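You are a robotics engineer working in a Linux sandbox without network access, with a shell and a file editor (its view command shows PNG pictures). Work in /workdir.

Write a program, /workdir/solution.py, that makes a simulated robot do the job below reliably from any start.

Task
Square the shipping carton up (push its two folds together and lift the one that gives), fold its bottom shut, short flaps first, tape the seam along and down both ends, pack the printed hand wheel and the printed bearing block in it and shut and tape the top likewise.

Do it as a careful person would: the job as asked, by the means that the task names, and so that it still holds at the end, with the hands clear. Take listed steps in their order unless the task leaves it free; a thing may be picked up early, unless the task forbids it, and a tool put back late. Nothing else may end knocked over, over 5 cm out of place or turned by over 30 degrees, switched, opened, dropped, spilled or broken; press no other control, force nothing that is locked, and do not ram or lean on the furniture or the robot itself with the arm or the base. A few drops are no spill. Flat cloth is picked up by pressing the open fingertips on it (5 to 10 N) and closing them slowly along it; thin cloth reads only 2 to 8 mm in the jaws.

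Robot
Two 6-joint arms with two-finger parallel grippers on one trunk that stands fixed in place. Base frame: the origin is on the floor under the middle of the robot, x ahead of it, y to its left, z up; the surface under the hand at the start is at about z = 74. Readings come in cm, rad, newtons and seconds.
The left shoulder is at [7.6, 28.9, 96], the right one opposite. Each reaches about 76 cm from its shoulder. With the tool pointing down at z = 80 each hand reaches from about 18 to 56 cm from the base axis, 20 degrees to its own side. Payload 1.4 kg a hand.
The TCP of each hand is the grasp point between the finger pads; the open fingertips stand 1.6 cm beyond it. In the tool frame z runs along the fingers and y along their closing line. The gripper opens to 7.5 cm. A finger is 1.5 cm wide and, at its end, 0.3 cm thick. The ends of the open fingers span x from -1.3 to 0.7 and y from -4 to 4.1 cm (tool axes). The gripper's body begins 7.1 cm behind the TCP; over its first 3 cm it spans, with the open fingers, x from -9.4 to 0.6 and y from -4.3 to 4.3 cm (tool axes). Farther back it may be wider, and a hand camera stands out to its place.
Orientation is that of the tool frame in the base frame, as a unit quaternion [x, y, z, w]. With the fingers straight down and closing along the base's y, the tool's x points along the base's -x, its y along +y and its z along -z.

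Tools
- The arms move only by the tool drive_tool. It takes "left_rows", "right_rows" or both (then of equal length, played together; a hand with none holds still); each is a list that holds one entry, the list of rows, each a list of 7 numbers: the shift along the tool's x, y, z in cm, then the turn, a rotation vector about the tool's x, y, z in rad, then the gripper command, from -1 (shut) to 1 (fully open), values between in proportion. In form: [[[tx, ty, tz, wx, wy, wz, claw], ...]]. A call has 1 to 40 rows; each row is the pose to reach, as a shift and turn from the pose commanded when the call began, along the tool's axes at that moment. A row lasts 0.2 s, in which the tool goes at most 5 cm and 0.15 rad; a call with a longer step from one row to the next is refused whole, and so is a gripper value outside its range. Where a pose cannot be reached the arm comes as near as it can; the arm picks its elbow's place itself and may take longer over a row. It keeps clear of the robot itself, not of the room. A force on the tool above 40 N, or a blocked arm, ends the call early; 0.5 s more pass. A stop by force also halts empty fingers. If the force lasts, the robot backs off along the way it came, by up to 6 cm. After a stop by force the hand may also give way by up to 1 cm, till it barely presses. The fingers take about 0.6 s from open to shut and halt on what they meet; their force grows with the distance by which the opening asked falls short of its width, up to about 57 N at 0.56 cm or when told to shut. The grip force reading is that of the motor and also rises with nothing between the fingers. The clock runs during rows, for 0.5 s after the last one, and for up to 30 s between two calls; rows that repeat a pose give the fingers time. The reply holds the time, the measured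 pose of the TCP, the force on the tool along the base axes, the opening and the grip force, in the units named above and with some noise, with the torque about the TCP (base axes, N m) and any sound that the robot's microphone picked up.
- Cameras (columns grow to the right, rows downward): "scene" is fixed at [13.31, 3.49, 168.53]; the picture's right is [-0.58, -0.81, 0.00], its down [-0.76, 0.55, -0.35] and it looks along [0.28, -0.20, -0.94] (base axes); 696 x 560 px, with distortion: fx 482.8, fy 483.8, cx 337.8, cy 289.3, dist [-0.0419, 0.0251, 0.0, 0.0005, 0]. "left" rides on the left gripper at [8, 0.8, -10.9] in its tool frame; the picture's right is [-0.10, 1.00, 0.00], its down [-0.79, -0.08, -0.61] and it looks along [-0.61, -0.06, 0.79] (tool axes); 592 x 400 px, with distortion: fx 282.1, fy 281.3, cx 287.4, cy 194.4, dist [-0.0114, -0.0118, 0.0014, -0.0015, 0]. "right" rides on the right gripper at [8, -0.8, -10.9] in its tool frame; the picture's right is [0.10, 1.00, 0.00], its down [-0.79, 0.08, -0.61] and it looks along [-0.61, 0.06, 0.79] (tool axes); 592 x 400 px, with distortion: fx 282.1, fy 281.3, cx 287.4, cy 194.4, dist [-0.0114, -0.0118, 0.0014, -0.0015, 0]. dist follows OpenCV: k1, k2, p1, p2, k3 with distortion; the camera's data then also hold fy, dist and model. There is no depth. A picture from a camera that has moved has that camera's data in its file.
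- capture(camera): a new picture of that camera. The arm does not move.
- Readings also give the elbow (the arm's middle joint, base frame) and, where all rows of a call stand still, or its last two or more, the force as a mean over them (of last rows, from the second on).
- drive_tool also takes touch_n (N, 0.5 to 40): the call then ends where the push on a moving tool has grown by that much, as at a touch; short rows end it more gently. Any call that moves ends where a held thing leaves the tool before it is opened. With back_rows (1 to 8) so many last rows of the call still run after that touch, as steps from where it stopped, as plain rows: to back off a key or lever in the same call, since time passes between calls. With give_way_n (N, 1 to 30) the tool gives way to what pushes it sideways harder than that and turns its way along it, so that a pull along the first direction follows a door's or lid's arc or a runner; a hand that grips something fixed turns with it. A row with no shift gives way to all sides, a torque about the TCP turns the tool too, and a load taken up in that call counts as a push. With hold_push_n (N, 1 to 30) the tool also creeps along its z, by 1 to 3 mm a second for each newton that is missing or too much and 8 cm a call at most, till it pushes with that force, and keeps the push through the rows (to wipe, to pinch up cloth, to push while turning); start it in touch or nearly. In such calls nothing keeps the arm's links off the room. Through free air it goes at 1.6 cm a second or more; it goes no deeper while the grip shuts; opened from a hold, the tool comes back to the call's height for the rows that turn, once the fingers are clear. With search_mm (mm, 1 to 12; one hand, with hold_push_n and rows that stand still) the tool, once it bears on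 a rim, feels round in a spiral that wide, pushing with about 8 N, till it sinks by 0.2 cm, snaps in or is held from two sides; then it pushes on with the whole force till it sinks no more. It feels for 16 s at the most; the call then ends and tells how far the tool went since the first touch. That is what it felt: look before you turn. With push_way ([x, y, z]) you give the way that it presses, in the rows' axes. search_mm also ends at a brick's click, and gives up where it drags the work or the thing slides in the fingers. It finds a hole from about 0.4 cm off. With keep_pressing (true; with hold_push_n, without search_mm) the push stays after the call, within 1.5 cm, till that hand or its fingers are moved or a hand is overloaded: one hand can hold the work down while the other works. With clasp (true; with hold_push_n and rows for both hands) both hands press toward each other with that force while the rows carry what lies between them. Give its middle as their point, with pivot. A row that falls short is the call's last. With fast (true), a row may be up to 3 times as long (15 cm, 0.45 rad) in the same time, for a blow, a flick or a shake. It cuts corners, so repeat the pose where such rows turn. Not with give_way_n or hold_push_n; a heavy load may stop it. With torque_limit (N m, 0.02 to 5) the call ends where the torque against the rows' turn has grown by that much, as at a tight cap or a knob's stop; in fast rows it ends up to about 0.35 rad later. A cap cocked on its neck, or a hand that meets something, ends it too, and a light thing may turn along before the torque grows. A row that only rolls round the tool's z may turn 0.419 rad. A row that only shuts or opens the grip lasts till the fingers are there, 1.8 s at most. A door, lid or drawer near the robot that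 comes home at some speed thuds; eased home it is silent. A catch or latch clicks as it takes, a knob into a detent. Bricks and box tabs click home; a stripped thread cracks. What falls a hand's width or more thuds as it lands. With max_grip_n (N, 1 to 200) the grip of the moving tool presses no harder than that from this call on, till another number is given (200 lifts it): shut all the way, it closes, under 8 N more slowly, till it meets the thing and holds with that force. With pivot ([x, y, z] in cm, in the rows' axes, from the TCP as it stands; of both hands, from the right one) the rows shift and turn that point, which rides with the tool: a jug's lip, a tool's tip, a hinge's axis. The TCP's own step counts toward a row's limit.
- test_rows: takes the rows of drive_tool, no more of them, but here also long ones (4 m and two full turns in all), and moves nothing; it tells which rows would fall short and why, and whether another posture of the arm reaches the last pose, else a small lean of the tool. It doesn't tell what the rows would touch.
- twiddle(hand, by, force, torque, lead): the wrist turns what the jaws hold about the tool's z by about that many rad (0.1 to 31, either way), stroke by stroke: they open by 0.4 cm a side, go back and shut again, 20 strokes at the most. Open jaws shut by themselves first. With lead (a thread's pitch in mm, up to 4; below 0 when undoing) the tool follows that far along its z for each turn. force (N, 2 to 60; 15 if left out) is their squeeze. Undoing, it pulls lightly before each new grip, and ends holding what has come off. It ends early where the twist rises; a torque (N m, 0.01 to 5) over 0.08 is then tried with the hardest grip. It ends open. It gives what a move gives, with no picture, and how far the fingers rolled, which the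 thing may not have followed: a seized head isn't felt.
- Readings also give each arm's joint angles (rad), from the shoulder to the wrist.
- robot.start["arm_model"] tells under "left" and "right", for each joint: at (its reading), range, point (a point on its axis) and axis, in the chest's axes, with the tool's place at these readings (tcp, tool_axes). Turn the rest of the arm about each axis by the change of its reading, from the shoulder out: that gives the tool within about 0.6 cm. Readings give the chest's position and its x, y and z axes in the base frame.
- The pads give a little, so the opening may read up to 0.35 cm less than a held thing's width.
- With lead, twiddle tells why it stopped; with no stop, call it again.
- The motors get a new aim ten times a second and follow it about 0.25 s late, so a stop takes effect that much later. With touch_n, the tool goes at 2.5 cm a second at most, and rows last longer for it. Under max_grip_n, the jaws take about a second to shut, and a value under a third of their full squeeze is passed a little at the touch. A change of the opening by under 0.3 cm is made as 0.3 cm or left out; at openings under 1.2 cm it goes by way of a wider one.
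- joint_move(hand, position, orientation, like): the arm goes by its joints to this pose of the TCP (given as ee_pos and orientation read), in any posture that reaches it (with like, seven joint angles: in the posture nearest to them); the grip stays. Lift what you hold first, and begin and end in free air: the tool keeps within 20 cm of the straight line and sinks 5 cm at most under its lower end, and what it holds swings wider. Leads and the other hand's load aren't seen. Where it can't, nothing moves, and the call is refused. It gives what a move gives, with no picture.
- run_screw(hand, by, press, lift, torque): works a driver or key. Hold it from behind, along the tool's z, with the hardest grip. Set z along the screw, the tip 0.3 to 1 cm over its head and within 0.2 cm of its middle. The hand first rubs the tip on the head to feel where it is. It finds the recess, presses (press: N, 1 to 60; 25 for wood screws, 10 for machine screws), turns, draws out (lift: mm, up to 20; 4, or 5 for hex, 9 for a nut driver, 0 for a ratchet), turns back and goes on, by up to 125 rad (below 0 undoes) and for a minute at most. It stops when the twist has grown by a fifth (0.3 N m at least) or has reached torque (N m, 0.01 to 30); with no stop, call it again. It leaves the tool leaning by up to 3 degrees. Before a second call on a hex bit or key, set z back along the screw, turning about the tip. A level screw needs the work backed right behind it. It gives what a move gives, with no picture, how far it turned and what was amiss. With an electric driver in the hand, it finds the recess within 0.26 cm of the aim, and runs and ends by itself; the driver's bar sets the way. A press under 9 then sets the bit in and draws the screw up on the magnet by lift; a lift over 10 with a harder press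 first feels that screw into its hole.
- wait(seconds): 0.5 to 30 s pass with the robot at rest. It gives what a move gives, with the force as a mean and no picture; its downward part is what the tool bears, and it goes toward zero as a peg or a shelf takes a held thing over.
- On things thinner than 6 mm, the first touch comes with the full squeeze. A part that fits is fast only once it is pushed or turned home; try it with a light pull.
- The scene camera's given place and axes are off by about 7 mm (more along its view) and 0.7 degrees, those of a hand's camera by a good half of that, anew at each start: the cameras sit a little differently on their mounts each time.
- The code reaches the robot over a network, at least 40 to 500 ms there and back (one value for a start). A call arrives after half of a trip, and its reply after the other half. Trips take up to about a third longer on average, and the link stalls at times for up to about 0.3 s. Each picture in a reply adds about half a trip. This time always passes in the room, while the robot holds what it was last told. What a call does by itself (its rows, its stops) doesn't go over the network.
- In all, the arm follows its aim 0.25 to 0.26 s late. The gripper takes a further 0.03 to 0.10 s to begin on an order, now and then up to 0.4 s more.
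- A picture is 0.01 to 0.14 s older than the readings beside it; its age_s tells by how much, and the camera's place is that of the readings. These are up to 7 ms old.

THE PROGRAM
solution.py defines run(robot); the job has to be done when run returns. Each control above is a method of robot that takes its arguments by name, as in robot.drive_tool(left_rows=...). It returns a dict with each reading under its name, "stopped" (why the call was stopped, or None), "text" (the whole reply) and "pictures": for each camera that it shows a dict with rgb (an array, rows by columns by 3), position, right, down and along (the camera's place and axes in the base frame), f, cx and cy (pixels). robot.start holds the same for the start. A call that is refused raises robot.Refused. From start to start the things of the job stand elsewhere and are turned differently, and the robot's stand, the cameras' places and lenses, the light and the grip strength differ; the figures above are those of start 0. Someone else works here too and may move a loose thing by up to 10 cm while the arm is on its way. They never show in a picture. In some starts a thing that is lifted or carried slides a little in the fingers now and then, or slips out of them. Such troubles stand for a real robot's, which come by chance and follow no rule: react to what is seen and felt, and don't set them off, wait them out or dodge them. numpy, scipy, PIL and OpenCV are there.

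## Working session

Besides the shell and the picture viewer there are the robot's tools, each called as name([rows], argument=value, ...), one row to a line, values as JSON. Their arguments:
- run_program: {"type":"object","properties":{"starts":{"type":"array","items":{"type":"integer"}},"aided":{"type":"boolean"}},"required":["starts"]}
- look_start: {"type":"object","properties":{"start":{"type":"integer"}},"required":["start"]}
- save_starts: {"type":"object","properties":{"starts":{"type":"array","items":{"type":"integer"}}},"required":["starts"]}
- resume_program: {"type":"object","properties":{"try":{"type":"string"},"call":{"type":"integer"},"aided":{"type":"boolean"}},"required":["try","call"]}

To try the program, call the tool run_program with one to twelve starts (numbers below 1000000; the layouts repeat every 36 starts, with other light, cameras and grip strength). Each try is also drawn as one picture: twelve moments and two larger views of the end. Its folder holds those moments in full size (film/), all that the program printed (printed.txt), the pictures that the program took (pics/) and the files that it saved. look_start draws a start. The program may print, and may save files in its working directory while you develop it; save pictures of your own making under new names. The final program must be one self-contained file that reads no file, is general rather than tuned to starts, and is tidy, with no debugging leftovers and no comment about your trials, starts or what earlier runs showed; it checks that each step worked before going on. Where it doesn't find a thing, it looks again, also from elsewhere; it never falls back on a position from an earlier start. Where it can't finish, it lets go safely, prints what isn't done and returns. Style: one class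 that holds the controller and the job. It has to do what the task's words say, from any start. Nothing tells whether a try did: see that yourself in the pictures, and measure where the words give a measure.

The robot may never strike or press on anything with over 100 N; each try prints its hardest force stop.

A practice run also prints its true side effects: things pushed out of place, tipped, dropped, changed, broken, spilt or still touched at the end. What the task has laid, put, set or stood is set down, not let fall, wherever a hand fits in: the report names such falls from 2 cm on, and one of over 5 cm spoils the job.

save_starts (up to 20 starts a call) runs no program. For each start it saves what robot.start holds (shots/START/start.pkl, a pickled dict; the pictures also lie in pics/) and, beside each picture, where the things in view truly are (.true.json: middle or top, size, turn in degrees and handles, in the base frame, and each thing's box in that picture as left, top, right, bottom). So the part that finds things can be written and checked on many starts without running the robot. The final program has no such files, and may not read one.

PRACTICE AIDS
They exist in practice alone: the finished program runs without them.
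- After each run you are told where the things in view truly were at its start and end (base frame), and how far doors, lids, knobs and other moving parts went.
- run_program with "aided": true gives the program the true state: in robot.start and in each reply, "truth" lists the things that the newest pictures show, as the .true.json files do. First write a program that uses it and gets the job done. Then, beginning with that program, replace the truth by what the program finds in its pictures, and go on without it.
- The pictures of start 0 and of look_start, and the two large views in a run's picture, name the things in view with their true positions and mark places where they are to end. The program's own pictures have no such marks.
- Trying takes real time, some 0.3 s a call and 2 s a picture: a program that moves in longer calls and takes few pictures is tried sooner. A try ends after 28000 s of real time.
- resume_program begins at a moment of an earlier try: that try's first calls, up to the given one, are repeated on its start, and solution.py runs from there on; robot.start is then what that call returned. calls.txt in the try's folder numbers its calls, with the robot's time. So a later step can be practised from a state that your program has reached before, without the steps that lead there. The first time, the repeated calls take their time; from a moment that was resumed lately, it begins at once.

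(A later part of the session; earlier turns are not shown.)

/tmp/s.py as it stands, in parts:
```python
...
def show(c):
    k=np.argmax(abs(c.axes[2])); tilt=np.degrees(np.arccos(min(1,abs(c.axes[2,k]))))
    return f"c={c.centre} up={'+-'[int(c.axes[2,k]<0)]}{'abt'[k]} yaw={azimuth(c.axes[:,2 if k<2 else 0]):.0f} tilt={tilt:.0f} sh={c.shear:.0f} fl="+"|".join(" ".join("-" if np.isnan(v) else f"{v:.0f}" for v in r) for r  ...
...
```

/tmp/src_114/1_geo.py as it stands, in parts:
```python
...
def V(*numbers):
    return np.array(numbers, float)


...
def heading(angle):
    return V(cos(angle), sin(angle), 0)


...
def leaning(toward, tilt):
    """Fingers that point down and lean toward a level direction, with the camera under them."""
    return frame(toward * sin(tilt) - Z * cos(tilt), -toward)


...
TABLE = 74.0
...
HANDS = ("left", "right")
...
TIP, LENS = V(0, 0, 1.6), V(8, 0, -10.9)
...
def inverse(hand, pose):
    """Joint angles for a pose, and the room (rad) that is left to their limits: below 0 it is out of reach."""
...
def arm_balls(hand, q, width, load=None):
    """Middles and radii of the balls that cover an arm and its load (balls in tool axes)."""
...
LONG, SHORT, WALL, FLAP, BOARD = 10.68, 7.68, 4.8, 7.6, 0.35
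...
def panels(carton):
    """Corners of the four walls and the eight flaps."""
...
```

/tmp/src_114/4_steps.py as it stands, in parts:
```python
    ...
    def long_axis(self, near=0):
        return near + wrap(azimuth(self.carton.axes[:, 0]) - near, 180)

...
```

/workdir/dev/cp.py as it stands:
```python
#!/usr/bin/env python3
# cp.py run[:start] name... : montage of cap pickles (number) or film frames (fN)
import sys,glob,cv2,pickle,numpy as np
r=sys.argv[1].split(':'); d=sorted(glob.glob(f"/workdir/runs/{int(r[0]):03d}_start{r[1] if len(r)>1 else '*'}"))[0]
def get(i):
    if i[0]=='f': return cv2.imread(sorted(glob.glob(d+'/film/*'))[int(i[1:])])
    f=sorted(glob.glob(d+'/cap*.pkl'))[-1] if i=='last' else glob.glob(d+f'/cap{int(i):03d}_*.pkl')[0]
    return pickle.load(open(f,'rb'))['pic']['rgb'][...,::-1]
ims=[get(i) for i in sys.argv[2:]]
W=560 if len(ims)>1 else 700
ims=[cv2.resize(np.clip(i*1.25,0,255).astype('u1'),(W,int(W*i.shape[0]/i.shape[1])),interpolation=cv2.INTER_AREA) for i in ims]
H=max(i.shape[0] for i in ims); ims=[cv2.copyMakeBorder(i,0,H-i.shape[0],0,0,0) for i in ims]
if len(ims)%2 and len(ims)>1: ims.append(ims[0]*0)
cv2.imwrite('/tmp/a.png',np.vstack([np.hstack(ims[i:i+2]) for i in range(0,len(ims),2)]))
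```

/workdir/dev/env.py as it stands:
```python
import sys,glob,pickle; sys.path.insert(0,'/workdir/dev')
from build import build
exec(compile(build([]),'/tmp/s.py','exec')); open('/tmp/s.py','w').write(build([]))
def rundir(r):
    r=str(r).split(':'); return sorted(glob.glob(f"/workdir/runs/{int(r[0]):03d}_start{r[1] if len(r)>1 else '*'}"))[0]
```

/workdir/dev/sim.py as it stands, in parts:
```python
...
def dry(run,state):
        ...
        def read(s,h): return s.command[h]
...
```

```bash
cd /workdir && cat src/1_geo.py
```

```text
"""Squares up a flat shipping carton, shuts and tapes its bottom, packs two printed parts and shuts and tapes the top.

Lengths are in cm, forces in N, angles in degrees (joint angles in rad). A pose is (position, axes) in the base frame.
"""
import re
from collections import Counter, namedtuple
from contextlib import suppress
from itertools import chain, product

import cv2
import numpy as np
from scipy.optimize import least_squares, minimize
from scipy.spatial.transform import Rotation as Rot


def V(*numbers):
    return np.array(numbers, float)


def unit(v):
    return np.asarray(v, float) / np.linalg.norm(v, axis=-1, keepdims=True)


def sin(angle):
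    return np.sin(np.radians(angle))


def cos(angle):
    return np.cos(np.radians(angle))


def wrap(angle, period=360):
    return (angle + period / 2) % period - period / 2


def heading(angle):
    return V(cos(angle), sin(angle), 0)


def azimuth(v):
    return np.degrees(np.arctan2(v[1], v[0]))


def spin(axis, rad):
    """Rotation matrices about a coordinate axis, one for each angle."""
    i, j = (axis + 1) % 3, (axis + 2) % 3
    R = np.zeros(np.shape(rad) + (3, 3))
    R[..., axis, axis] = 1
    R[..., i, i] = R[..., j, j] = np.cos(rad)
    R[..., j, i] = np.sin(rad)
    R[..., i, j] = -R[..., j, i]
    return R


def Rx(angle):
    return spin(0, np.radians(angle))


def Ry(angle):
    return spin(1, np.radians(angle))


def Rz(angle):
    return spin(2, np.radians(angle))


def frame(z, x):
    """Axes with this z, and with an x as near to the given one as can be."""
    z = unit(z)
    x = unit(x - z * (z @ x))
    return np.column_stack([x, np.cross(z, x), z])


def leaning(toward, tilt):
    """Fingers that point down and lean toward a level direction, with the camera under them."""
    return frame(toward * sin(tilt) - Z * cos(tilt), -toward)


def between(a, b, share):
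    turn = Rot.from_matrix(a[1].T @ b[1]).as_rotvec()
    return a[0] + share * (b[0] - a[0]), a[1] @ Rot.from_rotvec(share * turn).as_matrix()


def apart(a, b):
    """Distance and angle (rad) between two poses."""
    return np.linalg.norm(a[0] - b[0]), np.arccos(np.clip((np.trace(a[1].T @ b[1]) - 1) / 2, -1, 1))


def box_distance(points, box):
    centre, R, half = box
    d = np.abs((points - centre) @ R) - half
    return np.linalg.norm(np.maximum(d, 0), axis=-1) + np.minimum(d.max(-1), 0)


X, Y, Z = np.eye(3)
DOWN = leaning(X, 0)
TABLE = 74.0
MIDDLE = V(43, -10, TABLE + 8)  # of the room in which the work is done

# The arms. The left one is the mirror image of the right one.
HANDS = ("left", "right")
SIDE = {"left": 1.0, "right": -1.0}
OTHER = {"left": "right", "right": "left"}
SHOULDER = V(6, -30, 96)
LOW = V(-2.583, -1.536, 0.035, -1.536, 0.035, -2.059)
HIGH = V(3.019, 2.059, 3.054, 1.536, 3.107, 2.059)
STIFFNESS = V(296, 320, 320, 8.8, 8.8, 8.8)  # N m per rad, from the command to the true joint
FLEX = 0.25  # give that the readings don't show, as a share of that which they show
SLACK = np.radians(V(0.3, 0.7, 0.6, 4, 1.1, 3.5))  # how far the joints' readings may be off
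TRUED = V(0, 0.5, 2, 0.64, 1.57, 0)  # at these joint angles the tool's place is read rightly all the same
TIP, LENS = V(0, 0, 1.6), V(8, 0, -10.9)
TRUNK = (V(2, 0, 60), np.eye(3), V(15.8, 45, 29))
POST, POST_RADIUS = V(-6.4, 0), 5.5
# Balls (x, y, z, radius) that cover the upper arm, the forearm, the wrist, the hand and a shut finger.
BALLS = [np.array(balls, float) for balls in (
    [(0, 0, 7, 5), (0, 0, 13, 4.5), (0, 0, 19, 4.5), (0, 0, 26.4, 5.5)],
    [(4, 0, 5, 5), (10, 0, 6, 4), (15, 0, 6, 3.8), (20, 0, 6, 3.8), (24.5, 0, 6, 4.5)],
    [(3.7, 0, 3, 4.2), (7.4, 0, 0, 3.8), (7.4, 0, 6, 3.8)],
    [(-4.4, 0, -13.5, 3.4), (-4.4, 0, -10.3, 3.2), (-8.2, 0, -9, 2), (-1.5, 2.4, -7.5, 2.3), (-1.5, -2.4, -7.5, 2.3),
     (-4.5, 2.6, -7.5, 2.2), (-4.5, -2.6, -7.5, 2.2), (-7.4, 2.4, -7.2, 2.3), (-7.4, -2.4, -7.2, 2.3),
     (0.5, 0, -12.3, 1.5), (3, 0, -12.3, 1.5), (5.5, 0, -12.3, 1.5), (8.4, -0.8, -12.2, 2.2)],
    [(0, 0.2, 0.9, 0.8), (-0.4, 0.4, -0.7, 1.2), (-1.2, 0.7, -2.6, 1.7), (-1.2, 1.1, -5, 1.8), (-3.4, 1.1, -4.4, 1.8),
     (-6.6, 1.1, -5.9, 1.8)])]
RADII = np.concatenate([balls[:, 3] for balls in BALLS + BALLS[-1:]])


def links(hand, q):
    """Frames of upper arm, forearm, wrist and tool for joint angles of shape (..., 6)."""
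    q = np.moveaxis(np.asarray(q, float), -1, 0)
    R0 = spin(2, q[0])
    p1, R1 = SHOULDER + R0 @ V(2, 0, 0), R0 @ spin(1, q[1])
    p2, R2 = p1 + R1 @ V(0, 0, 26.4), R1 @ spin(1, q[2] - np.pi / 2)
    p3, R3 = p2 + R2 @ V(24.5, 0, 6), R2 @ spin(1, q[3])
    R4 = R3 @ spin(2, np.pi / 2 - q[4]) @ spin(0, q[5]) @ Ry(90)
    p4 = p3 + R3 @ V(7.4, 0, 0) + R4 @ V(4.4, 0, 16.63)
    mirror = V(1, -SIDE[hand], 1)
    return [(p * mirror, R * np.outer(mirror, mirror)) for p, R in ((p1, R1), (p2, R2), (p3, R3), (p4, R4))]


def forward(hand, q):
    return links(hand, q)[-1]


def inverse(hand, pose):
    """Joint angles for a pose, and the room (rad) that is left to their limits: below 0 it is out of reach."""
    mirror = V(1, -SIDE[hand], 1)
    p, R = pose[0] * mirror, pose[1] * np.outer(mirror, mirror)
    wrist = p - R @ V(4.4, 0, 16.63) - SHOULDER
    q1 = np.arctan2(wrist[1], wrist[0])
    A = spin(2, -q1) @ R
    yaw = np.arcsin(np.clip(A[1, 2], -1, 1))
    pitch = (np.arctan2(-A[2, 2], A[0, 2]) + np.pi / 2) % (2 * np.pi) - np.pi / 2
    B = (spin(1, pitch) @ spin(2, yaw)).T @ A
    out, up = np.hypot(*wrist[:2]) - 2 - 7.4 * np.cos(pitch), wrist[2] + 7.4 * np.sin(pitch)
    upper, fore, span = 26.4, np.hypot(24.5, 6), np.hypot(out, up)
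    bend = np.arccos(np.clip((span ** 2 - upper ** 2 - fore ** 2) / (2 * upper * fore), -1, 1))
    q2 = np.arctan2(out, up) - np.arctan2(fore * np.sin(bend), upper + fore * np.cos(bend))
    q3 = bend + np.arctan2(6, 24.5)
    q = V(q1, q2, q3, pitch - q2 - q3 + np.pi / 2, np.pi / 2 - yaw, np.arctan2(B[2, 1], B[1, 1]))
    return q, min((q - LOW).min(), (HIGH - q).min(), (upper + fore - span) / 10)


def drift(hand, slack):
    return forward(hand, TRUED + slack)[0] - forward(hand, TRUED)[0]


def actual(hand, pose, slack):
    """Where the tool truly is at a pose that the robot reads or is told, if its joints are off by the slack."""
    p, R = forward(hand, inverse(hand, pose)[0] + slack)
    return p - drift(hand, slack), R


def nominal(hand, pose, slack):
    """What to tell the robot to get a pose, or a near one if it lies a little beyond the joints' limits."""
    pose = (pose[0] + drift(hand, slack), pose[1])

    def miss(q):
        p, R = forward(hand, q + slack)
        return np.r_[p - pose[0], 15 * Rot.from_matrix(R @ pose[1].T).as_rotvec()]
    q = np.clip(inverse(hand, pose)[0] - slack, LOW + 0.006, HIGH - 0.006)
    if np.linalg.norm(miss(q)) > 0.01:
        q = least_squares(miss, q, bounds=(LOW + 0.005, HIGH - 0.005), max_nfev=15).x
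        if np.linalg.norm(miss(q)) > 4:
            raise Trouble("a pose is out of reach")
    return forward(hand, q)


def pushing(hand, pose, *loads):
    """The command under which the soft arm rests at this pose and exerts the loads: (point in tool axes, force)."""
    q = inverse(hand, pose)[0]
    p, R = forward(hand, q + 1e-5 * np.vstack([np.zeros(6), np.eye(6)]))
    for point, force in loads:
        moved = p + R @ point
        q = q + (moved[1:] - moved[0]) @ force * 1e3 / STIFFNESS
    return forward(hand, q)


def touching(hand, place, R, force=(0, 0, 0), tip=TIP):
    """The command that puts the fingertips at a place, pushing with a force."""
    pose = (place - R @ tip, R)
    return pushing(hand, pose, (tip, force)) if np.any(force) and inverse(hand, pose)[1] > -0.1 else pose


def arm_balls(hand, q, width, load=None):
    """Middles and radii of the balls that cover an arm and its load (balls in tool axes)."""
    mirror = V(1, -SIDE[hand], 1)
    finger = BALLS[4][:, :3] + V(0, width / 2, 0)
    tool = [BALLS[3][:, :3] * mirror, finger, finger * V(1, -1, 1)] + ([] if load is None else [load[:, :3]])
    local = [balls[:, :3] * mirror for balls in BALLS[:3]] + [np.vstack(tool)]
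    middles = [p[..., None, :] + points @ np.swapaxes(R, -1, -2) for (p, R), points in zip(links(hand, q), local)]
    return np.concatenate(middles, -2), RADII if load is None else np.r_[RADII, load[:, 3]]


# The carton. Its axes run along the long walls, across them and from bottom to top. Shear is the angle between
# the walls; flaps are the angles (90 is shut) at the bottom and at the top, each long, short, long and short.
Carton = namedtuple("Carton", "centre axes shear flaps")
LONG, SHORT, WALL, FLAP, BOARD = 10.68, 7.68, 4.8, 7.6, 0.35
CREASE = (19, 26)  # N cm that bend a short flap and a long one
LYING = np.column_stack([Y, Z, X])
BOTTOM_UP = np.column_stack([X, -Y, -Z])


def panels(carton):
    """Corners of the four walls and the eight flaps."""
    across = V(-cos(carton.shear), sin(carton.shear), 0)
    posts = [LONG * a * X + SHORT * b * across for a, b in ((-1, -1), (1, -1), (1, 1), (-1, 1))]
    a, b = np.array(posts), np.roll(posts, -1, 0)
    along, half = np.array([X, across, -X, -across]), (WALL - V(0, 0.4, 0, 0.4))[:, None] * Z
    quads = [[a - half, b - half, b + half, a + half]]
    for end, angles in zip((-1, 1), carton.flaps[..., None]):
        c, d = a + 0.3 * along + end * half, b - 0.3 * along + end * half
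        out = FLAP * (cos(angles) * end * Z + sin(angles) * along[:, [1, 0, 2]] * V(-1, 1, 0))
        quads.append([c, d, d + out, c + out])
    return carton.centre + np.swapaxes(quads, 1, 2).reshape(12, 4, 3) @ carton.axes.T


def resting(place, axes, shear, flaps):
    """A carton that rests on the table. The flaps may be given in pairs: bottom short and long, top short and long."""
    flaps = np.array(flaps, float).reshape(2, -1)
    carton = Carton(V(place[0], place[1], 0), axes, shear, flaps if flaps.size == 8 else flaps[:, [1, 0, 1, 0]])
    return carton._replace(centre=carton.centre + Z * (TABLE + BOARD / 2 - panels(carton)[..., 2].min()))


def standing(carton):
    return abs(carton.axes[2, 2]) > 0.5


def carton_box(carton):
    local = (panels(carton).reshape(-1, 3) - carton.centre) @ carton.axes
    low, high = local.min(0) - BOARD / 2, local.max(0) + BOARD / 2
    return carton.centre + carton.axes @ (low + high) / 2, carton.axes, (high - low) / 2


# Loose things lie at a middle and a yaw. The gun's axes run to its nose, to the left of that and up as it lies.
Thing = namedtuple("Thing", "centre yaw")
PARTS = ("block", "wheel")
SIZE = {"block": V(7.2, 2.8, 3.4), "wheel": V(5.1, 5.1, 3.0), "gun": V(30.7, 12.5, 5.8)}
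GUN_BALLS = np.array([(3.6, 0.75, 0, 6), (-13, -1.85, 0, 3), (-9, -1.85, 0, 3), (-4.5, -1.85, 0, 3),
                      (10.3, -2.5, 0, 3), (13.6, -4, 1.4, 2.2), (13.6, -4, -1.4, 2.2)])
GUN_GRIP = V(-6.5, -1.85, -0.5)
GUN_HOLD = Ry(-10) @ DOWN @ Rz(180)  # the tool's axes in the gun's while taping
GUN_WEIGHT, GUN_MIDDLE = 4.3, V(1.5, 0, 0)
ROLLER, ROLLER_RADIUS = V(14.15, -5.05, 0), 1.2
REACH = LONG + 2.2  # from the carton's middle to the roller on an end wall
# The roller's outermost places (along, beside and over the seam) and the gun's pitch there.
FAR_WAY = ((7.5, -14, -3, 86), (15, 0, -3, 88), (13, 0, -5.2, 88), (13.5, 0, 3, 86), (7.6, 0, 1.2, 82))
NEAR_WAY = ((-7.7, 0, 1.2, 48), (-14.5, 0, -1, 36), (-13, 0, -5.2, 36))
SEAM_PITCH = (-11, -9.5, -7, -2, 3, 9), (36, 42, 50, 65, 78, 83)  # places along the seam, and the gun's pitch there
ASIDE = (0, 0.9, -0.9, 1.8, -1.8, 2.9, -2.9, 4, -4)  # where to try beside the seam if the tape doesn't take


def thing_balls(name, thing):
    balls = {"gun": GUN_BALLS, "wheel": np.array([(0, 0, -0.5, 2.8)]),
             "block": np.array([(-2, 0, -0.5, 2.1), (0, 0, 0, 2), (2, 0, -0.5, 2.1)])}[name]
    return np.column_stack([thing.centre + balls[:, :3] @ Rz(thing.yaw).T, balls[:, 3]])


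class Trouble(Exception):
    """A step did not go as it should."""
```

```bash
cd /workdir && cat src/1z_vision.py; cat dev/build.py
```

```text
# Pictures. The tints are logarithms, measured against the grey of the table. Open is 0 where an arm is in the way,
# new is 0 where the background shows as it did at first.
View = namedtuple("View", "eye axes lens dist red yellow bright open new")


def ramp(x, zero, one):
    return np.clip((x - zero) / (one - zero), 0, 1)


def blurred(image, sigma):
    return cv2.GaussianBlur(np.float32(image), (0, 0), sigma)


def view_of(picture):
    r, g, b = np.moveaxis(np.log(blurred(picture["rgb"], 0.7) + 4), -1, 0)
    tints, glare = np.array([r - g, g - b, g]), picture["rgb"].max(-1) > 250
    grey = (np.abs(tints[0]) + np.abs(tints[1]) < 0.4) & (g >= np.median(g[~glare])) & ~glare
    tints -= np.median(tints[:, grey if grey.any() else ~glare], axis=1)[:, None, None]
    return View(V(*picture["position"]), np.column_stack([picture[axis] for axis in ("right", "down", "along")]),
                V(picture["f"], picture.get("fy", picture["f"]), picture["cx"], picture["cy"]),
                picture.get("dist", np.zeros(5)), *tints, np.ones_like(g), np.ones_like(g))


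def against(view, backdrop):
    change = np.abs(np.subtract(view[4:7], backdrop[4:7])).T @ V(2, 2, 1)
    return view._replace(new=np.float32(1 - ramp(blurred(change.T, 0.8), 0.22, 0.1) * backdrop.open))


def depth(view, points):
    return (points - view.eye) @ view.axes[:, 2]


def project(view, points):
    x, y, z = np.moveaxis((points - view.eye) @ view.axes, -1, 0)
    x, y = x / np.maximum(z, 0.5), y / np.maximum(z, 0.5)
    (k1, k2, p1, p2, k3), r = view.dist, np.minimum(x * x + y * y, 2)
    gain = 1 + r * (k1 + r * (k2 + r * k3))
    return np.stack([x * gain + 2 * p1 * x * y + p2 * (r + 2 * x * x),
                     y * gain + 2 * p2 * x * y + p1 * (r + 2 * y * y)], -1) * view.lens[:2] + view.lens[2:]


def sample(image, pixels):
    """The image at these pixels; 0 outside it."""
    values = cv2.remap(image, np.float32(pixels).reshape(-1, pixels.shape[-2], 2), None, cv2.INTER_LINEAR)
    return values.reshape(pixels.shape[:-1] + image.shape[2:])


def cover(evidence, outlines):
    """The sum of the evidence within the convex hulls of these sets of pixels."""
    low = np.maximum(np.min([outline.min(0) for outline in outlines], 0), 0).astype(int)
    high = np.maximum(np.max([outline.max(0) for outline in outlines], 0) + 2, 0).astype(int)
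    part = evidence[low[1]:high[1], low[0]:high[0]]
    if not part.size:
        return 0.0
    mask = np.zeros((3 * part.shape[0], 3 * part.shape[1]), np.uint8)
    for outline in outlines:
        cv2.fillConvexPoly(mask, cv2.convexHull(np.int32(16 * (3 * (outline - low) + 1))), 255, shift=4)
    return float((cv2.resize(mask, part.shape[::-1], interpolation=cv2.INTER_AREA) * part).sum()) / 255


def climb(merit, start, spread, rounds=16, crowd=36):
    """The best merit near a start and its parameters, found by drawing ever nearer to the best of a crowd of guesses."""
    random, spread = np.random.default_rng(0), V(*spread)
    middle, scatter, best = np.zeros(len(spread)), np.eye(len(spread)), (merit(V(*start)), V(*start))
    weights = np.log((crowd // 4 + 1) / np.arange(1, crowd // 4 + 1))
    weights /= weights.sum()
    for _ in range(rounds):
        guesses = random.multivariate_normal(middle, scatter, crowd)
        merits = V(*[merit(start + guess * spread) for guess in guesses])
        top = guesses[np.argsort(-merits)[:len(weights)]]
        best = max(best, (merits.max(), start + top[0] * spread), key=lambda option: option[0])
        scatter = 0.5 * scatter + 0.45 * ((top - middle).T * weights) @ (top - middle)
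        middle = weights @ top
    return best


def card_colour(view):
    """From -1 to 1: how much each pixel speaks for cardboard."""
    warm, hue = view.red + view.yellow, view.red - 0.65 * view.yellow
    tan = ramp(warm - 0.12 * np.clip(view.bright, 0, 1), 0.12, 0.3)
    odd = np.maximum(np.maximum(ramp(hue, 0.07, 0.15), ramp(hue, -0.18, -0.3)), ramp(warm, 0.75, 0.9))
    evidence = tan * (1 - 1.5 * odd) - (1 - tan) * (0.15 + 0.85 * ramp(view.bright, -1.6, -0.8))
    return np.float32(np.minimum(evidence, 2 * view.new - 1) * view.open)


def contrast(view, sigma=1.1):
    """For each pixel, the strength of the edge there times the cosine and the sine of twice its direction."""
    dx, dy = (cv2.Sobel(np.float32(view.bright), -1, *order) / 8 for order in ((1, 0), (0, 1)))
    doubled = blurred(np.dstack([dy * dy - dx * dx, -2 * dx * dy]), sigma)
    size = np.linalg.norm(doubled, axis=-1) + 1e-9
    strength = np.sqrt(size) / (np.sqrt(size) + 0.03) * view.open * cv2.dilate(view.new, np.ones((3, 3)))
    return np.float32(doubled * (strength / size)[..., None])


def edge_merit(view, edges, quads):
    """How well the edges of these parallelograms show, as far as they don't hide each other; in pixels."""
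    share = ((np.arange(8) + 0.5) / 8)[:, None]
    first, second = quads.reshape(-1, 1, 3), np.roll(quads, 1, 1).reshape(-1, 1, 3)
    points = first + share * (second - first)
    sides = np.stack([quads[:, 1] - quads[:, 0], quads[:, 3] - quads[:, 0]], 1)
    inverses = np.linalg.inv(np.concatenate([sides, unit(np.cross(sides[:, 0], sides[:, 1]))[:, None]], 1))
    eye, local = (view.eye - quads[:, :1]) @ inverses, (points.reshape(-1, 3) - quads[:, :1]) @ inverses
    hit = local + (eye - local) * (local[..., 2:] / (local[..., 2:] - eye[..., 2:] + 1e-9))
    hidden = ((local[..., 2] * np.sign(eye[..., 2]) < -0.08) & (np.abs(hit[..., :2] - 0.5).max(-1) < 0.49)).any(0)
    pixels = project(view, points)
    dx, dy = (pixels[:, -1] - pixels[:, 0]).T * 8 / 7
    length = np.hypot(dx, dy) + 1e-6
    shown = (sample(edges, pixels) * np.column_stack([dx * dx - dy * dy, 2 * dx * dy])[:, None]).sum(-1) / length[:, None]
    shown = np.maximum(shown, 0) - 0.15 * length[:, None] * sample(view.open, pixels)
    return shown.ravel() @ ~hidden / 8


def carton_judge(view):
    """A function that tells how well a state of the carton explains the view, in cm²."""
    colour, edges = card_colour(view), contrast(view)
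    size = np.linalg.norm(view.eye - MIDDLE) / view.lens[0]

    def judge(carton):
        quads = panels(carton)
        return size ** 2 * cover(colour, project(view, quads)) + 1.5 * size * edge_merit(view, edges, quads)
    return judge


def fit_carton(judge, guess, loose=1.0, bends=()):
    """The merit and the state of the carton that does best before a judge, starting from a guess. Bends are the
    angles that its upper flaps may have taken."""
    up = int(guess.axes[2, 2] > 0)
    free = [] if not bends or not standing(guess) else [0, 2] if guess.flaps[up, ::2].min() > 35 else [0, 1, 2, 3]

    def state(x):
        angles = guess.flaps.copy()
        angles[up, free] += x[4:]
        return resting(guess.centre[:2] + x[:2], Rz(x[2]) @ guess.axes, np.clip(guess.shear + x[3], 2, 178), angles)

    def merit(x):
        unfolded = (guess.flaps[up, free] > 40) & (guess.flaps[up, free] + x[4:] < 35)
        return judge(state(x)) - np.minimum(0.015 * x[4:] ** 2, 14).sum() - 10 * unfolded.sum()
    best, x = climb(merit, np.zeros(4 + len(free)), (loose, loose, 4 * loose, 6 * (guess.shear > 8), *[0] * len(free)), 12)
    if free:
        for k in 2 * list(range(len(free))):
            x = max((np.r_[x[:4 + k], angle - guess.flaps[up, free[k]], x[5 + k:]] for angle in bends), key=merit)
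        best, x = climb(merit, x, (0.3, 0.3, 1.5, 3, *[3] * len(free)), 12)
    return best, state(x)


def tumbled(view, judge, carton):
    """The three likeliest ways in which the carton may have come to lie after a fall. Small turns are preferred."""
    places = V(*product(np.arange(-24, 25, 2), np.arange(-24, 25, 2), [0])) + carton.centre * V(1, 1, 0) + (TABLE + 8) * Z
    around = V(*product((-7, 0, 7), (-7, 0, 7), (-4, 4)))
    place = places[np.argmax(sample(card_colour(view), project(view, places[:, None] + around)).sum(1))]
    lying = [R @ spin for R in (LYING, Rx(180) @ LYING) for spin in (np.eye(3), Rz(carton.shear))]
    guesses = [resting(place[:2] + shift, Rz(yaw) @ R, carton.shear, carton.flaps)
               for R in [np.eye(3), BOTTOM_UP] + lying for yaw in range(0, 360, 20) for shift in product((-3, 0, 3), repeat=2)]
    return sorted(guesses, key=lambda guess: 15 * apart(guess, carton)[1] - judge(guess))[:3]


def blanked(view, carton, margin=1):
    """The view without what the carton hides, and a margin of pixels round that."""
    left = view.open.copy()
    for quad in project(view, panels(carton)):
        cv2.fillConvexPoly(left, np.int32(np.round(quad)), 0)
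    return view._replace(open=cv2.erode(left, np.ones((3, 3)), iterations=margin))


def in_sight(view, carton):
    return sample(view.open, project(view, panels(carton))).mean()


def misfit(view, carton):
    """The share of the carton's outline that isn't cardboard, plus the share of a rim round it that is."""
    colour, quads = card_colour(view), project(view, panels(carton))
    grown = (quads[:, :, None] + 2 * view.lens[0] / depth(view, carton.centre) * V(*product((-1, 1), (-1, 1)))).reshape(12, -1, 2)
    tan, whole = np.maximum(colour, 0), cover(view.open, quads) + 1
    return cover(np.maximum(-colour, 0), quads) / whole + (cover(tan, grown) - cover(tan, quads)) / whole


def tape_shows(view, carton):
    """Tells whether the upper seam is redder than the flaps beside it, or shinier, all along."""
    points = carton.centre + WALL * Z + V(*product(np.arange(-9, 10, 1.5), (-5, -1, 0, 1, 5), [0])) @ carton.axes.T
    pixels, stripe = project(view, points.reshape(-1, 5, 3)), V(-3, 2, 2, 2, -3) / 6
    redder, brighter = (sample(np.float32(tint), pixels) @ stripe for tint in (view.red, view.bright))
    return np.mean(redder + 0.4 * np.maximum(brighter, 0) > 0.05) > 0.8


def sighting(view, carton):
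    """The flat carton, moved and turned in space until it fits a view whose own pose is in doubt."""
    judge = carton_judge(view)

    def moved(x):
        return carton._replace(centre=carton.centre + x[:3], axes=Rot.from_rotvec(np.radians(x[3:])).as_matrix() @ carton.axes)
    x = np.zeros(6)
    for spread in ((2, 2, 2, 2, 2, 3), (0.4, 0.4, 0.4, 1.5, 1.5, 1)):
        x = climb(lambda x: judge(moved(x)), x, spread, 18)[1]
    return moved(x)


def hued(view, share):
    """From -1 to 1, for a colour that each pixel has to this share. Dark pixels say little."""
    return np.float32((share - (1 - share) * (0.2 + 0.8 * ramp(view.bright, -1.6, -0.8))) * view.open)


def green(view):
    return hued(view, ramp(-view.red, 0.15, 0.35) * ramp(view.yellow, -0.1, 0.1))


def yellow(view):
    return hued(view, ramp(view.yellow - 1.5 * np.abs(view.red), 0.2, 0.45))


def red(view):
    return hued(view, ramp(view.red - np.abs(view.yellow), 0.2, 0.45))


def red_or_orange(view):
    return hued(view, ramp(2 * view.red + np.maximum(view.yellow, 0), 0.7, 1.0) * ramp(view.red, 0.2, 0.3))


def printed(view):
    """Small patches that are warmer in colour than what lies round them."""
    window = np.ones((int(view.lens[0] / 6),) * 2, np.uint8)
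    return hued(view, ramp(cv2.morphologyEx(blurred(view.red + view.yellow, 2), cv2.MORPH_TOPHAT, window), 0.07, 0.15))


def brick(xs, ys, zs):
    return V(*product(xs, ys, zs))


def drum(x, y, radius, zs):
    return V(*[V(x, y, z) + radius * heading(angle) for angle in range(0, 360, 24) for z in zs])


# How things look: colours, each with the convex bodies that have it, from the table under the thing's middle.
HANDLE, LEAN = brick((-15.3, -2.3), (-3, -0.7), (1.1, 4.5)), 26.6
BLOCK = [brick((-3.6, 3.6), (-1.4, 1.4), (0, 0.8)), drum(0, 1.7, 1.7, (-1.4, 1.4))[:, [0, 2, 1]]]
LOOKS = {
    "block": [(green, BLOCK)],
    "block on its side": [(green, [body @ Rx(90).T + V(0, 1.7, 1.4) for body in BLOCK])],
    "wheel": [(yellow, [drum(0, 0, 2.5, (0, 1.8)), drum(0, 0, 0.9, (1.8, 3))])],
    "gun": [(red, [HANDLE, drum(3.6, 0.75, 3.7, (5.5,))]), (red_or_orange, [HANDLE, drum(3.6, 0.75, 5.4, (0.5, 5.4))])],
    "flat carton": [(card_colour, [brick((x, x + 12.4), (y, y + 12.2), (0.6,)) for x in (-12.4, 0) for y in (-18.3, -6.1, 6.1)])],
    "leaflet": [(printed, [brick((0,), (y - 4.2, y + 4.2), zs) @ Ry(LEAN).T
                           for y in (-15.4, -5.1, 5.1, 15.4) for zs in ((3.5, 10.5), (16, 24))])]}
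YAWS = {"block": range(-90, 90, 20), "wheel": [0], "gun": range(-180, 180, 15)}


def spot(view, name, low, high, yaws):
    """Looks for a thing between two corners of the table. Gives the share of it that shows, its place and its yaw."""
    looks = [(colour(view), bodies) for colour, bodies in LOOKS[name]]
    size = np.ptp(np.vstack(looks[0][1]), axis=0).max()
    step = 0.6 + size / 30
    places = V(*product(np.arange(low[0], high[0], step), np.arange(low[1], high[1], step), [TABLE]))
    probes = [np.vstack([body.mean(0) + share * (body[::len(body) // 9 + 1] - body.mean(0)) for body in bodies for share in (0.3, 0.75)])
              for _, bodies in looks]
    scores = [sum(sample(evidence, project(view, places[:, None] + points @ Rz(yaw).T)).mean(1)
                  for (evidence, _), points in zip(looks, probes)) for yaw in yaws]
    turn, place = np.unravel_index(np.argmax(scores), np.shape(scores))

    def merit(x, looks=looks):
        return sum(cover(evidence, [project(view, V(x[0], x[1], TABLE) + body @ Rz(x[2]).T) for body in bodies])
                   for evidence, bodies in looks)
    best, x = climb(merit, V(*places[place, :2], yaws[turn]), (step, step, np.ptp(yaws[:2]) / 2), 12, 24)

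    def area(body):
        return cv2.contourArea(cv2.convexHull(np.float32(project(view, V(x[0], x[1], TABLE) + body @ Rz(x[2]).T))))
    framed = merit(x, [(np.ones_like(view.open), bodies) for _, bodies in looks])
    if name == "gun":  # only its handle tells how it is turned
        share = min(best / max(framed, 2.5 * area(HANDLE), 30), 1.6 * merit(x, [(looks[0][0], [HANDLE])]) / max(area(HANDLE), 30))
    else:
        share = best / max(framed, 0.4 * sum(area(body) for _, bodies in looks for body in bodies), 30)
    return share, V(x[0], x[1], TABLE), x[2]


def table_edges(view):
    """The near edge's x and the left edge's y, where the grey top gives way to the floor."""
    warm = view.red + view.yellow
    top = ramp(np.abs(warm), 0.25, 0.15) * ramp(view.bright, -1.1, -0.7)
    floor = np.maximum(ramp(view.red - 0.5 * view.yellow, 0.1, 0.18) * ramp(view.yellow, 0.05, 0.15), ramp(view.bright, -0.9, -1.3))
    xs, ys = np.arange(12, 60, 0.25), np.arange(-70, 45, 0.25)
    pixels = project(view, V(*product(xs, ys, [TABLE])).reshape(len(xs), -1, 3))
    top, floor = (sample(np.float32(image * view.open), pixels) for image in (top, floor))
    near = (floor[:-6] * top[6:]).sum(1) + (floor[:-6] * top[3:-3]).sum(1)
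    edge = xs[np.argmax(near * (xs[:-6] < 42)) + 2]
    left = ((floor[:, 6:] * top[:, :-6]).T + (floor[:, 6:] * top[:, 3:-3]).T) @ (xs > edge)
    return edge, ys[np.argmax(left * (ys[:-6] > 0)) + 4]


#!/usr/bin/env python3
# build.py [stop=name_part] [steps=n] [run=NN start=S call=N] [chunk=n] [exp=xN] [final=1]
import sys,glob,pickle,base64; sys.path.insert(0,'/workdir/dev')
def build(args):
    cfg={k:(int(v) if v.isdigit() else v) for k,v in (a.split('=') for a in args)}
    if 'run' in cfg:
        run=glob.glob(f"/workdir/runs/{cfg['run']:03d}_start{cfg.get('start','*')}")[0]
        cfg['state']=base64.b64encode(open(f"{run}/state{cfg['call']:03d}.pkl",'rb').read()).decode()
        print("resume",run.split('/')[-1],"call",cfg['call'])
    src="".join(open(f).read() for f in sorted(glob.glob('/workdir/src/[1-5]*.py'))).rstrip()+"\n"
    if 'final' not in cfg: src+=f"CFG={cfg!r}\n"+open('/workdir/dev/devx.py').read()
    if 'exp' in cfg: src+="\n"+open(f"/workdir/dev/{cfg['exp']}.py").read()
    compile(src,'solution.py','exec'); return src
if __name__=="__main__": src=build(sys.argv[1:]); open('/workdir/solution.py','w').write(src)
```

```bash
cd /workdir && cat dev/e55.py | head -50; cat dev/sim.py; cat dev/devx.py; ls runs/114_start179 | head -50
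```

```text
# dry-run all steps of a run; report travels that start or pass close to the carton's panels
exec(open('/workdir/dev/sim.py').read())
import sys,os
def pdist(m,c):
    P=panels(c); o=P[:,0]; a=P[:,1]-o; b=P[:,3]-o
    d=m[...,None,:]-o
    s=np.clip((d*a).sum(-1)/(a*a).sum(-1),0,1); t=np.clip((d*b).sum(-1)/(b*b).sum(-1),0,1)
    return np.linalg.norm(d-s[...,None]*a-t[...,None]*b,axis=-1).min(-1)-BOARD/2
for run in sys.argv[1:]:
  for f in sorted(glob.glob(rundir(run)+'/state*.pkl')):
    n=int(f[-7:-4]); j=dry(run,n)
    if j.loose or not j.stands: continue
    step=j.next_step()
    if not step or step[0].startswith(('tape','open','put','lay','pack')): continue
    route=j.route
    def hook(hand,start,goal,other,j=j,route=route):
        q=route(hand,start,goal,other); m,r=arm_balls(hand,q,j.width[hand],j.load[hand]); d=(pdist(m,j.carton)-r).min(-1)
        b=(box_distance(m,carton_box(j.carton))-r).min(-1)
        if d.min()<1.0 or b[0]<0.3: print(run,n,step[0][:28],phase,hand,'exact start %.1f min %.1f end %.1f'%(d[0],d.min(),d[-1]),'box start %.1f'%b[0],'at',d.argmin(),len(d))
        return q
    j.route=hook; j.tip=lambda h,j=j: Job.tip(j,h)
    try:
        phase='in'; step[1]()
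        phase='out'; j.look(np.vstack([panels(j.carton),panels(j.seen)]).reshape(-1,3))
    except Trouble as e: print(run,n,step[0],'TROUBLE',e)
# offline dry run of a job step with an ideal arm
exec(open('/workdir/dev/env.py').read())
def dry(run,state):
    st=unpack_(pickle.load(open(rundir(run)+f'/state{state:03d}.pkl','rb')))
    class Dry(Job):
        def read(s,h): return s.command[h]
        def play(s,rows,**o):
            s.log.append(rows)
            for h,r in rows.items(): s.command[h]=nominal(h,r[-1][0],s.slack[h]); s.width[h]=r[-1][1]
        def grip(s,w,*hs,force=0):
            for h in hs: s.width[h]=w
            return 2
        def wait(s,t): pass
        def check_carton(s): pass
        def capture(s,c): return None
    j=Dry.__new__(Dry); j.__dict__.update(st); j.log=[]; j.put_down={}; j.way_out={}; j.backdrop=None; j.tries=Counter(j.tries)
    return j
import pickle, base64, time, traceback
from scipy.optimize import least_squares
np.set_printoptions(precision=1, suppress=True, linewidth=200)
NAMES={"block":"printed bearing block","wheel":"printed hand wheel","gun":"red tape gun"}
class Spy:
    def __init__(s,robot,job): s.r=robot; s.start=robot.start if not CFG.get('state') else {**robot.start,'pictures':{'scene':{'position':(0,0,0)}}}; s.Refused=robot.Refused; s.n=CFG.get("call",0); s.job=job
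    def __getattr__(s,k):
        f=getattr(s.r,k)
        def g(**a):
            r=f(**a); s.n+=1; s.job.spy(k,a,r); return r
        return g
def things_of(r):
    t=r.get("truth"); t=t["things"] if isinstance(t,dict) else t
    return {x["name"]:x for x in t or []}
LAST=[2.0]
def true_carton(T,guess):
    obs=[]
    for k,w in enumerate(("front","left","back","right")):
        n="shipping carton"+("" if w=="front" else f" {w} wall")
        if n in T: obs.append((k,0,V(*T[n]["centre"])))
        for e,end in ((-1,"bottom"),(1,"top")):
            n=f"shipping carton {w} {end} flap"
            if n in T: obs.append((k,e,V(*T[n]["pivot"])))
    if len(obs)<5:
        if "shipping carton" not in T or "shipping carton inside" not in T: return None
        f=V(*T["shipping carton"]["centre"]); v=V(*T["shipping carton inside"]["top"])-f; a=-heading(T["shipping carton"]["yaw"])
        if abs(v@a)>1.5: return None
        R=Rot.align_vectors([a,unit(v)],[X,unit(V(0,7.6,-4.2))],weights=[1,5])[0].as_matrix(); sh=LAST[0]
        return Carton(f+SHORT*R@V(-cos(sh),sin(sh),0),R,sh,np.full((2,4),np.nan))
    ang={w:T.get(f"shipping carton {w} wall",{}).get("now") for w in ("left","right","back")}
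    sh=[a if w!="back" else 180-a for w,a in ang.items() if a is not None]
    def res(x,R0):
        R=Rot.from_rotvec(x[3:6]).as_matrix()@R0; d=V(-cos(x[6]),sin(x[6]),0)
        W=[-SHORT*d,LONG*X,SHORT*d,-LONG*X]
        return np.r_[np.concatenate([x[:3]+R@(W[k]+e*(4.8-.4*(k%2))*Z)-p for k,e,p in obs]),[(x[6]-s)*.3 for s in sh]]
    m=np.mean([o[2] for o in obs],0)
    fits=[(least_squares(res,np.r_[m,0,0,0,sh[0] if sh else 90],args=(R0,)),R0) for R0 in ([guess.axes,guess.axes@Rz(180)] if guess else [LYING,Rz(90)@LYING,Rz(-90)@LYING])]
    f,R0=min(fits,key=lambda f:f[0].cost); x=f.x
    fl=np.array([[T.get(f"shipping carton {w} {end} flap",{}).get("now",np.nan) for w in ("front","left","back","right")] for end in ("bottom","top")])
    LAST[0]=x[6]
    return Carton(x[:3],Rot.from_rotvec(x[3:6]).as_matrix()@R0,x[6],fl)
def show(c):
    k=np.argmax(abs(c.axes[2])); tilt=np.degrees(np.arccos(min(1,abs(c.axes[2,k]))))
    return f"c={c.centre} up={'+-'[int(c.axes[2,k]<0)]}{'abt'[k]} yaw={azimuth(c.axes[:,2 if k<2 else 0]):.0f} tilt={tilt:.0f} sh={c.shear:.0f} fl="+"|".join(" ".join("-" if np.isnan(v) else f"{v:.0f}" for v in r) for r in np.reshape(c.flaps,(2,-1)))
def pack_(v):
    return ("C",tuple(v)) if isinstance(v,Carton) else ("T",tuple(v)) if isinstance(v,Thing) else {k:pack_(x) for k,x in v.items()} if isinstance(v,dict) else v
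def unpack_(v):
    if isinstance(v,tuple) and len(v)==2 and isinstance(v[0],str): return (Carton if v[0]=="C" else Thing)(*v[1])
    return {k:unpack_(x) for k,x in v.items()} if isinstance(v,dict) else v
_sg=sighting
def sighting(view,carton):
    c=_sg(view,carton); open("log.txt","a").write(f"  # SIGHT {c.centre-carton.centre} {np.degrees(Rot.from_matrix(c.axes@carton.axes.T).as_rotvec())} mis{misfit(view,c):.2f}\n"); return c
class Dev(Job):
    def __init__(s,robot):
        s.T={}; s.flaps=np.zeros((2,4)); s.tag=""; s.k=-1; s.loose=False; s.errs=[]
        super().__init__(Spy(robot,s)); s.T=things_of(robot.start)
        if CFG.get("state"): s.__dict__.update(unpack_(pickle.loads(base64.b64decode(CFG["state"])))); LAST[0]=s.carton.shear if s.carton else 2; s.tries=Counter(s.tries); s.overhead=unit(s.eye-MIDDLE)[2]>0.35
    def spy(s,k,a,r):
        if "truth" in r: s.T=things_of(r)
        line=f"[{s.robot.n}] {k[:5]} t={r.get('time_s')}"
        if k=="drive_tool":
            for h in HANDS:
                if h+"_rows" in a: line+=f" {h[0]}{len(a[h+'_rows'][0])} {V(*r[h+'_ee_pos'])} F{V(*r[h+'_wrist_force'])} w{r[h+'_width']}"
        line+=" "+" ".join(l for l in r["text"].split("\n") if "heard" in l)+(" STOP "+r["stopped"][:120] if r.get("stopped") else "")
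        if k=="joint_move": line+=" JOINT "+str(V(*r[a["hand"]+"_ee_pos"]))+str(V(*a["position"]))
        if "reach" in r["text"]: line+="\n  # TEXT "+" ".join(l for l in r["text"].split("\n") if "reach" in l)[:400]
        c=true_carton(s.T,s.carton) if s.carton else None
        if c: line+="\n        "+show(c); s.flaps=np.where(np.isnan(c.flaps),s.flaps,c.flaps)
        open("log.txt","a").write(line+"\n")
    def play(s,rows,**o):
        c=CFG.get("chunk")
        if not c or "travel" in [t.name for t in traceback.extract_stack()[-3:]]: return super().play(rows,**o)
        for i in range(0,max(map(len,rows.values())),c): super().play({h:r[i:i+c] for h,r in rows.items()},**o)
    def note(s,*a):
        open("log.txt","a").write("  # "+" ".join(map(str,a))+"\n")
    def capture(s,camera):
        v=super().capture(camera)
        pickle.dump(dict(pic=s.now["pictures"][camera],truth=s.T,true=(lambda c:c and tuple(c))(true_carton(s.T,s.carton)),flaps=s.flaps,tag=s.tag,k=s.k,q={h:s.joints(h) for h in HANDS},read={h:s.read(h) for h in HANDS},aim=dict(s.command),slack=dict(s.slack),width={h:s.now[h+"_width"] for h in HANDS},load=s.load,carton=s.carton and tuple(s.carton),things={n:tuple(t) for n,t in s.things.items()},lens=s.lens_error,taped=s.taped),open(f"cap{s.robot.n:03d}_{camera}.pkl","wb"))
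        return v
    def true_thing(s,name):
        t=s.T.get(NAMES[name]); return t and Thing(V(*t["centre"]),t["yaw"])
    def see_carton(s):
        want=s.carton; v=super().see_carton(); c=true_carton(s.T,s.carton); x=""
        if c: x=f"ERR {(s.carton.centre-c.centre)[:2]} {np.degrees(apart(c,s.carton)[1]):.0f} sh{wrap(s.carton.shear-c.shear):.0f}"; s.errs.append((s.carton.centre-c.centre)[:2])
        for n,t in s.things.items():
            u=s.true_thing(n)
            if u and np.linalg.norm((u.centre-t.centre)[:2])>1: x+=f" {n}{(t.centre-u.centre)[:2]}"
        s.note("SEEN",show(s.carton),f"mis{misfit(v,s.carton):.2f}",x); return v
    def see_close(s,hand,name):
        t=super().see_close(hand,name); u=s.true_thing(name); s.note("CLOSE",name,t.centre,round(t.yaw),u and (t.centre-u.centre)); return t
    def roll(s,place,pitch,force=(0,0,0),*a,**k):
        d=super().roll(place,pitch,force,*a,**k); g=s.T.get(NAMES["gun"]); c=true_carton(s.T,s.carton); x=""
        if g and c:
            G=s.pose("right")[1]@GUN_HOLD.T; az=s.long_axis()+wrap(azimuth(c.axes[:,0])-s.long_axis(),180)
            x=(V(*g["centre"])+G@ROLLER-c.centre-4.98*Z)@Rz(az)
            x[1]+=14.15*cos(pitch)*sin(wrap(g["yaw"]-azimuth(G[:,0]),180))*(pitch<80)
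        s.note("ROLL",place,round(pitch),V(*force),"read",s.roller()+s.offset,"true~",x,"off",s.offset,"RIP"*d,"SNAP" if "snap" in s.heard else "")
        return d
    def twist(s):
        f=s.follow
        def g(*a,**k): f(*a,**k); s.note("TIPS",round(s.tip("left")[1]-s.tip("right")[1],1))
        s.follow=g
        try: super().twist()
        finally: del s.follow
    def feel(s,*a):
        super().feel(*a); s.note("FEEL",s.offset)
    def plan_stands(s):
        super().plan_stands(); s.note("PLAN edge",s.edge,"side",s.side,"leaflet",s.leaflet.centre,round(s.leaflet.yaw),"lens",s.lens_error[2:],"slack",*np.degrees(list(s.slack.values())),"st",*[f"{p[0]:.0f},{p[1]:.0f},{y}" for p,y in s.stands.values()])
    def save(s,loose):
        s.loose=loose
        pickle.dump(pack_({k:v for k,v in s.__dict__.items() if k not in ("robot","now","T","put_down","follow","way_out","backdrop")}),open(f"state{s.robot.n:03d}.pkl","wb"))
    def next_step(s):
        s.save(False); step=super().next_step()
        if step is None or CFG.get("stop","\0").replace("_"," ") in step[0] or CFG.get("steps",999)<=0:
            print("END",step and step[0],"calls",s.robot.n,"t",round(s.now["time_s"]),"err",np.median(s.errs,0) if s.errs else ""); return None
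        if "steps" in CFG: CFG["steps"]-=1
        s.k+=1; s.tag=step[0]; s.note("STEP",s.k,s.tag,"call",s.robot.n); return step
    def let_loose(s):
        s.save(True); s.note("LOOSE"); super().let_loose()
    def attempt(s,*actions):
        def wrapped(a):
            def f():
                try: a()
                except (Trouble,s.robot.Refused) as e:
                    tb=traceback.extract_tb(e.__traceback__); m=f"T{s.k} {s.tag[:22]} @{s.robot.n}: {str(e)[:75]} "+">".join(t.name for t in tb[1:-1] if t.name not in("play","follow","<lambda>"))
                    print(m); s.note(m); raise
            return f
        return super().attempt(*map(wrapped,actions))
def run(robot):
    job=globals()[CFG.get("cls","Dev")](robot)
    if job.loose:
        for h in HANDS:
            if job.load[h] is not None: job.put_down[h]=lambda: None
        any(job.attempt(job.let_loose,job.see_carton,job.find_missing) for _ in range(3))
    job.run()
calls.txt
cap002_scene.pkl
cap005_left.pkl
cap008_left.pkl
cap011_left.pkl
cap015_right.pkl
cap018_right.pkl
cap021_right.pkl
cap022_scene.pkl
cap024_scene.pkl
cap025_scene.pkl
cap027_left.pkl
cap036_left.pkl
cap045_scene.pkl
cap049_scene.pkl
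cap051_scene.pkl
cap086_scene.pkl
cap089_scene.pkl
cap098_scene.pkl
cap100_scene.pkl
cap111_scene.pkl
cap113_scene.pkl
cap118_scene.pkl
cap120_scene.pkl
cap127_scene.pkl
cap129_scene.pkl
cap146_scene.pkl
cap148_right.pkl
cap156_scene.pkl
cap159_right.pkl
cap164_scene.pkl
cap241_scene.pkl
cap243_scene.pkl
cap249_scene.pkl
cap252_scene.pkl
cap260_scene.pkl
cap262_left.pkl
cap270_scene.pkl
cap274_right.pkl
cap276_scene.pkl
cap278_left.pkl
cap286_scene.pkl
cap287_scene.pkl
cap293_right.pkl
cap295_scene.pkl
cap302_scene.pkl
cap304_scene.pkl
cap319_scene.pkl
cap321_scene.pkl
cap328_scene.pkl
```

```bash
cd /workdir && cat > dev/e60.py <<'EOF'
exec(open('/workdir/dev/sim.py').read())
def pd(m,P):
    o=P[:,0]; a=P[:,1]-o; b=P[:,3]-o
    d=m[...,None,:]-o
    s=np.clip((d*a).sum(-1)/(a*a).sum(-1),0,1); t=np.clip((d*b).sum(-1)/(b*b).sum(-1),0,1)
    return np.linalg.norm(d-s[...,None]*a-t[...,None]*b,axis=-1).min(-1)-BOARD/2
j=dry('114:179',282); c=j.carton; print(show(c))
P=panels(c); along=heading(j.long_axis()); aside=np.cross(Z,along); centre=c.centre*V(1,1,0)
for hand in HANDS:
  for b in (0,3.3,-3.3):
    for a in (-7,-5,-3,-1,1,3,5,7):
        best=[]
        for pitch,roll in product(range(-35,46,5),(0,6,12,18)):
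            R=Rot.from_rotvec(along*np.radians(roll*np.sign(b))).as_matrix()@leaning(along,pitch)
            pose=(centre+a*along+b*aside+(TABLE+0.7+0.9)*Z-R@TIP,R)
            q,reach=inverse(hand,pose)
            if reach<0.02: continue
            m,r=arm_balls(hand,q,6.8)
            w=(pd(m[:-12],P[:4])-r[:-12]).min(); f=(pd(m,P[8:])-r).min()
            best.append((min(w,f+1.5),pitch,roll,w,f,reach))
        print(hand,'a',a,'b',b,*[f"{x:.1f}" for x in max(best)] if best else '-')
EOF
python3 dev/e60.py; python3 dev/cp.py 114:179 286 287
```

```text
c=[38.4 -8.1 79. ] up=+t yaw=-1 tilt=0 sh=87 fl=90 90 90 90|-1 -0 0 2
left a -7 b 0 0.7 -5.0 18.0 2.7 -0.8 0.4
left a -5 b 0 1.1 5.0 18.0 2.9 -0.4 0.5
left a -3 b 0 0.9 25.0 18.0 2.0 -0.6 0.9
left a -1 b 0 0.8 25.0 18.0 1.1 -0.7 0.8
left a 1 b 0 0.9 5.0 18.0 0.9 -0.5 0.1
left a 3 b 0 1.0 15.0 18.0 1.3 -0.5 0.3
left a 5 b 0 0.7 20.0 18.0 1.0 -0.8 0.3
left a 7 b 0 0.6 30.0 18.0 1.2 -0.9 0.5
left a -7 b 3.3 0.5 5.0 12.0 1.7 -1.0 0.4
left a -5 b 3.3 0.8 15.0 12.0 1.7 -0.7 0.6
left a -3 b 3.3 0.8 15.0 12.0 1.7 -0.7 0.5
left a -1 b 3.3 0.8 25.0 12.0 0.9 -0.7 0.7
left a 1 b 3.3 0.3 5.0 6.0 0.7 -1.2 0.2
left a 3 b 3.3 1.0 15.0 12.0 1.0 -0.4 0.1
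left a 5 b 3.3 0.4 20.0 12.0 0.4 -0.9 0.2
left a 7 b 3.3 0.6 35.0 12.0 0.6 -0.5 0.5
left a -7 b -3.3 0.7 -5.0 12.0 1.2 -0.8 0.5
left a -5 b -3.3 1.1 5.0 12.0 1.7 -0.4 0.7
left a -3 b -3.3 0.9 25.0 12.0 1.5 -0.6 1.1
left a -1 b -3.3 0.7 25.0 12.0 0.9 -0.8 1.0
left a 1 b -3.3 0.7 5.0 12.0 0.7 -0.5 0.3
left a 3 b -3.3 0.9 15.0 12.0 0.9 -0.5 0.4
left a 5 b -3.3 0.4 20.0 6.0 0.7 -1.1 0.3
left a 7 b -3.3 0.6 30.0 12.0 0.8 -0.9 0.6
right a -7 b 0 0.7 -5.0 18.0 2.7 -0.8 0.8
right a -5 b 0 1.1 5.0 18.0 2.9 -0.4 1.0
right a -3 b 0 0.9 25.0 18.0 2.0 -0.6 0.9
right a -1 b 0 0.8 25.0 18.0 1.1 -0.7 1.0
right a 1 b 0 0.9 5.0 18.0 0.9 -0.5 0.8
right a 3 b 0 0.9 15.0 18.0 1.3 -0.6 1.0
right a 5 b 0 0.7 20.0 18.0 1.0 -0.8 1.1
right a 7 b 0 0.6 30.0 18.0 1.1 -0.9 1.2
right a -7 b 3.3 0.7 -5.0 18.0 2.1 -0.8 1.1
right a -5 b 3.3 1.0 5.0 18.0 2.6 -0.5 1.0
right a -3 b 3.3 0.9 25.0 18.0 1.5 -0.6 0.8
right a -1 b 3.3 0.8 25.0 12.0 0.9 -0.7 0.9
right a 1 b 3.3 0.8 5.0 12.0 0.8 -0.5 1.0
right a 3 b 3.3 1.0 15.0 12.0 1.0 -0.5 1.2
right a 5 b 3.3 0.4 20.0 12.0 0.4 -0.9 1.2
right a 7 b 3.3 0.6 30.0 12.0 0.8 -0.9 1.1
right a -7 b -3.3 0.7 -5.0 12.0 1.2 -0.8 0.7
right a -5 b -3.3 1.1 5.0 12.0 1.7 -0.4 0.8
right a -3 b -3.3 0.9 25.0 12.0 1.5 -0.6 1.0
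right a -1 b -3.3 0.7 25.0 12.0 0.9 -0.8 1.0
right a 1 b -3.3 0.6 5.0 12.0 0.7 -0.9 0.7
right a 3 b -3.3 0.9 15.0 12.0 0.9 -0.6 0.9
right a 5 b -3.3 0.4 20.0 6.0 0.7 -1.1 1.1
right a 7 b -3.3 0.6 30.0 12.0 0.8 -0.9 1.1
```

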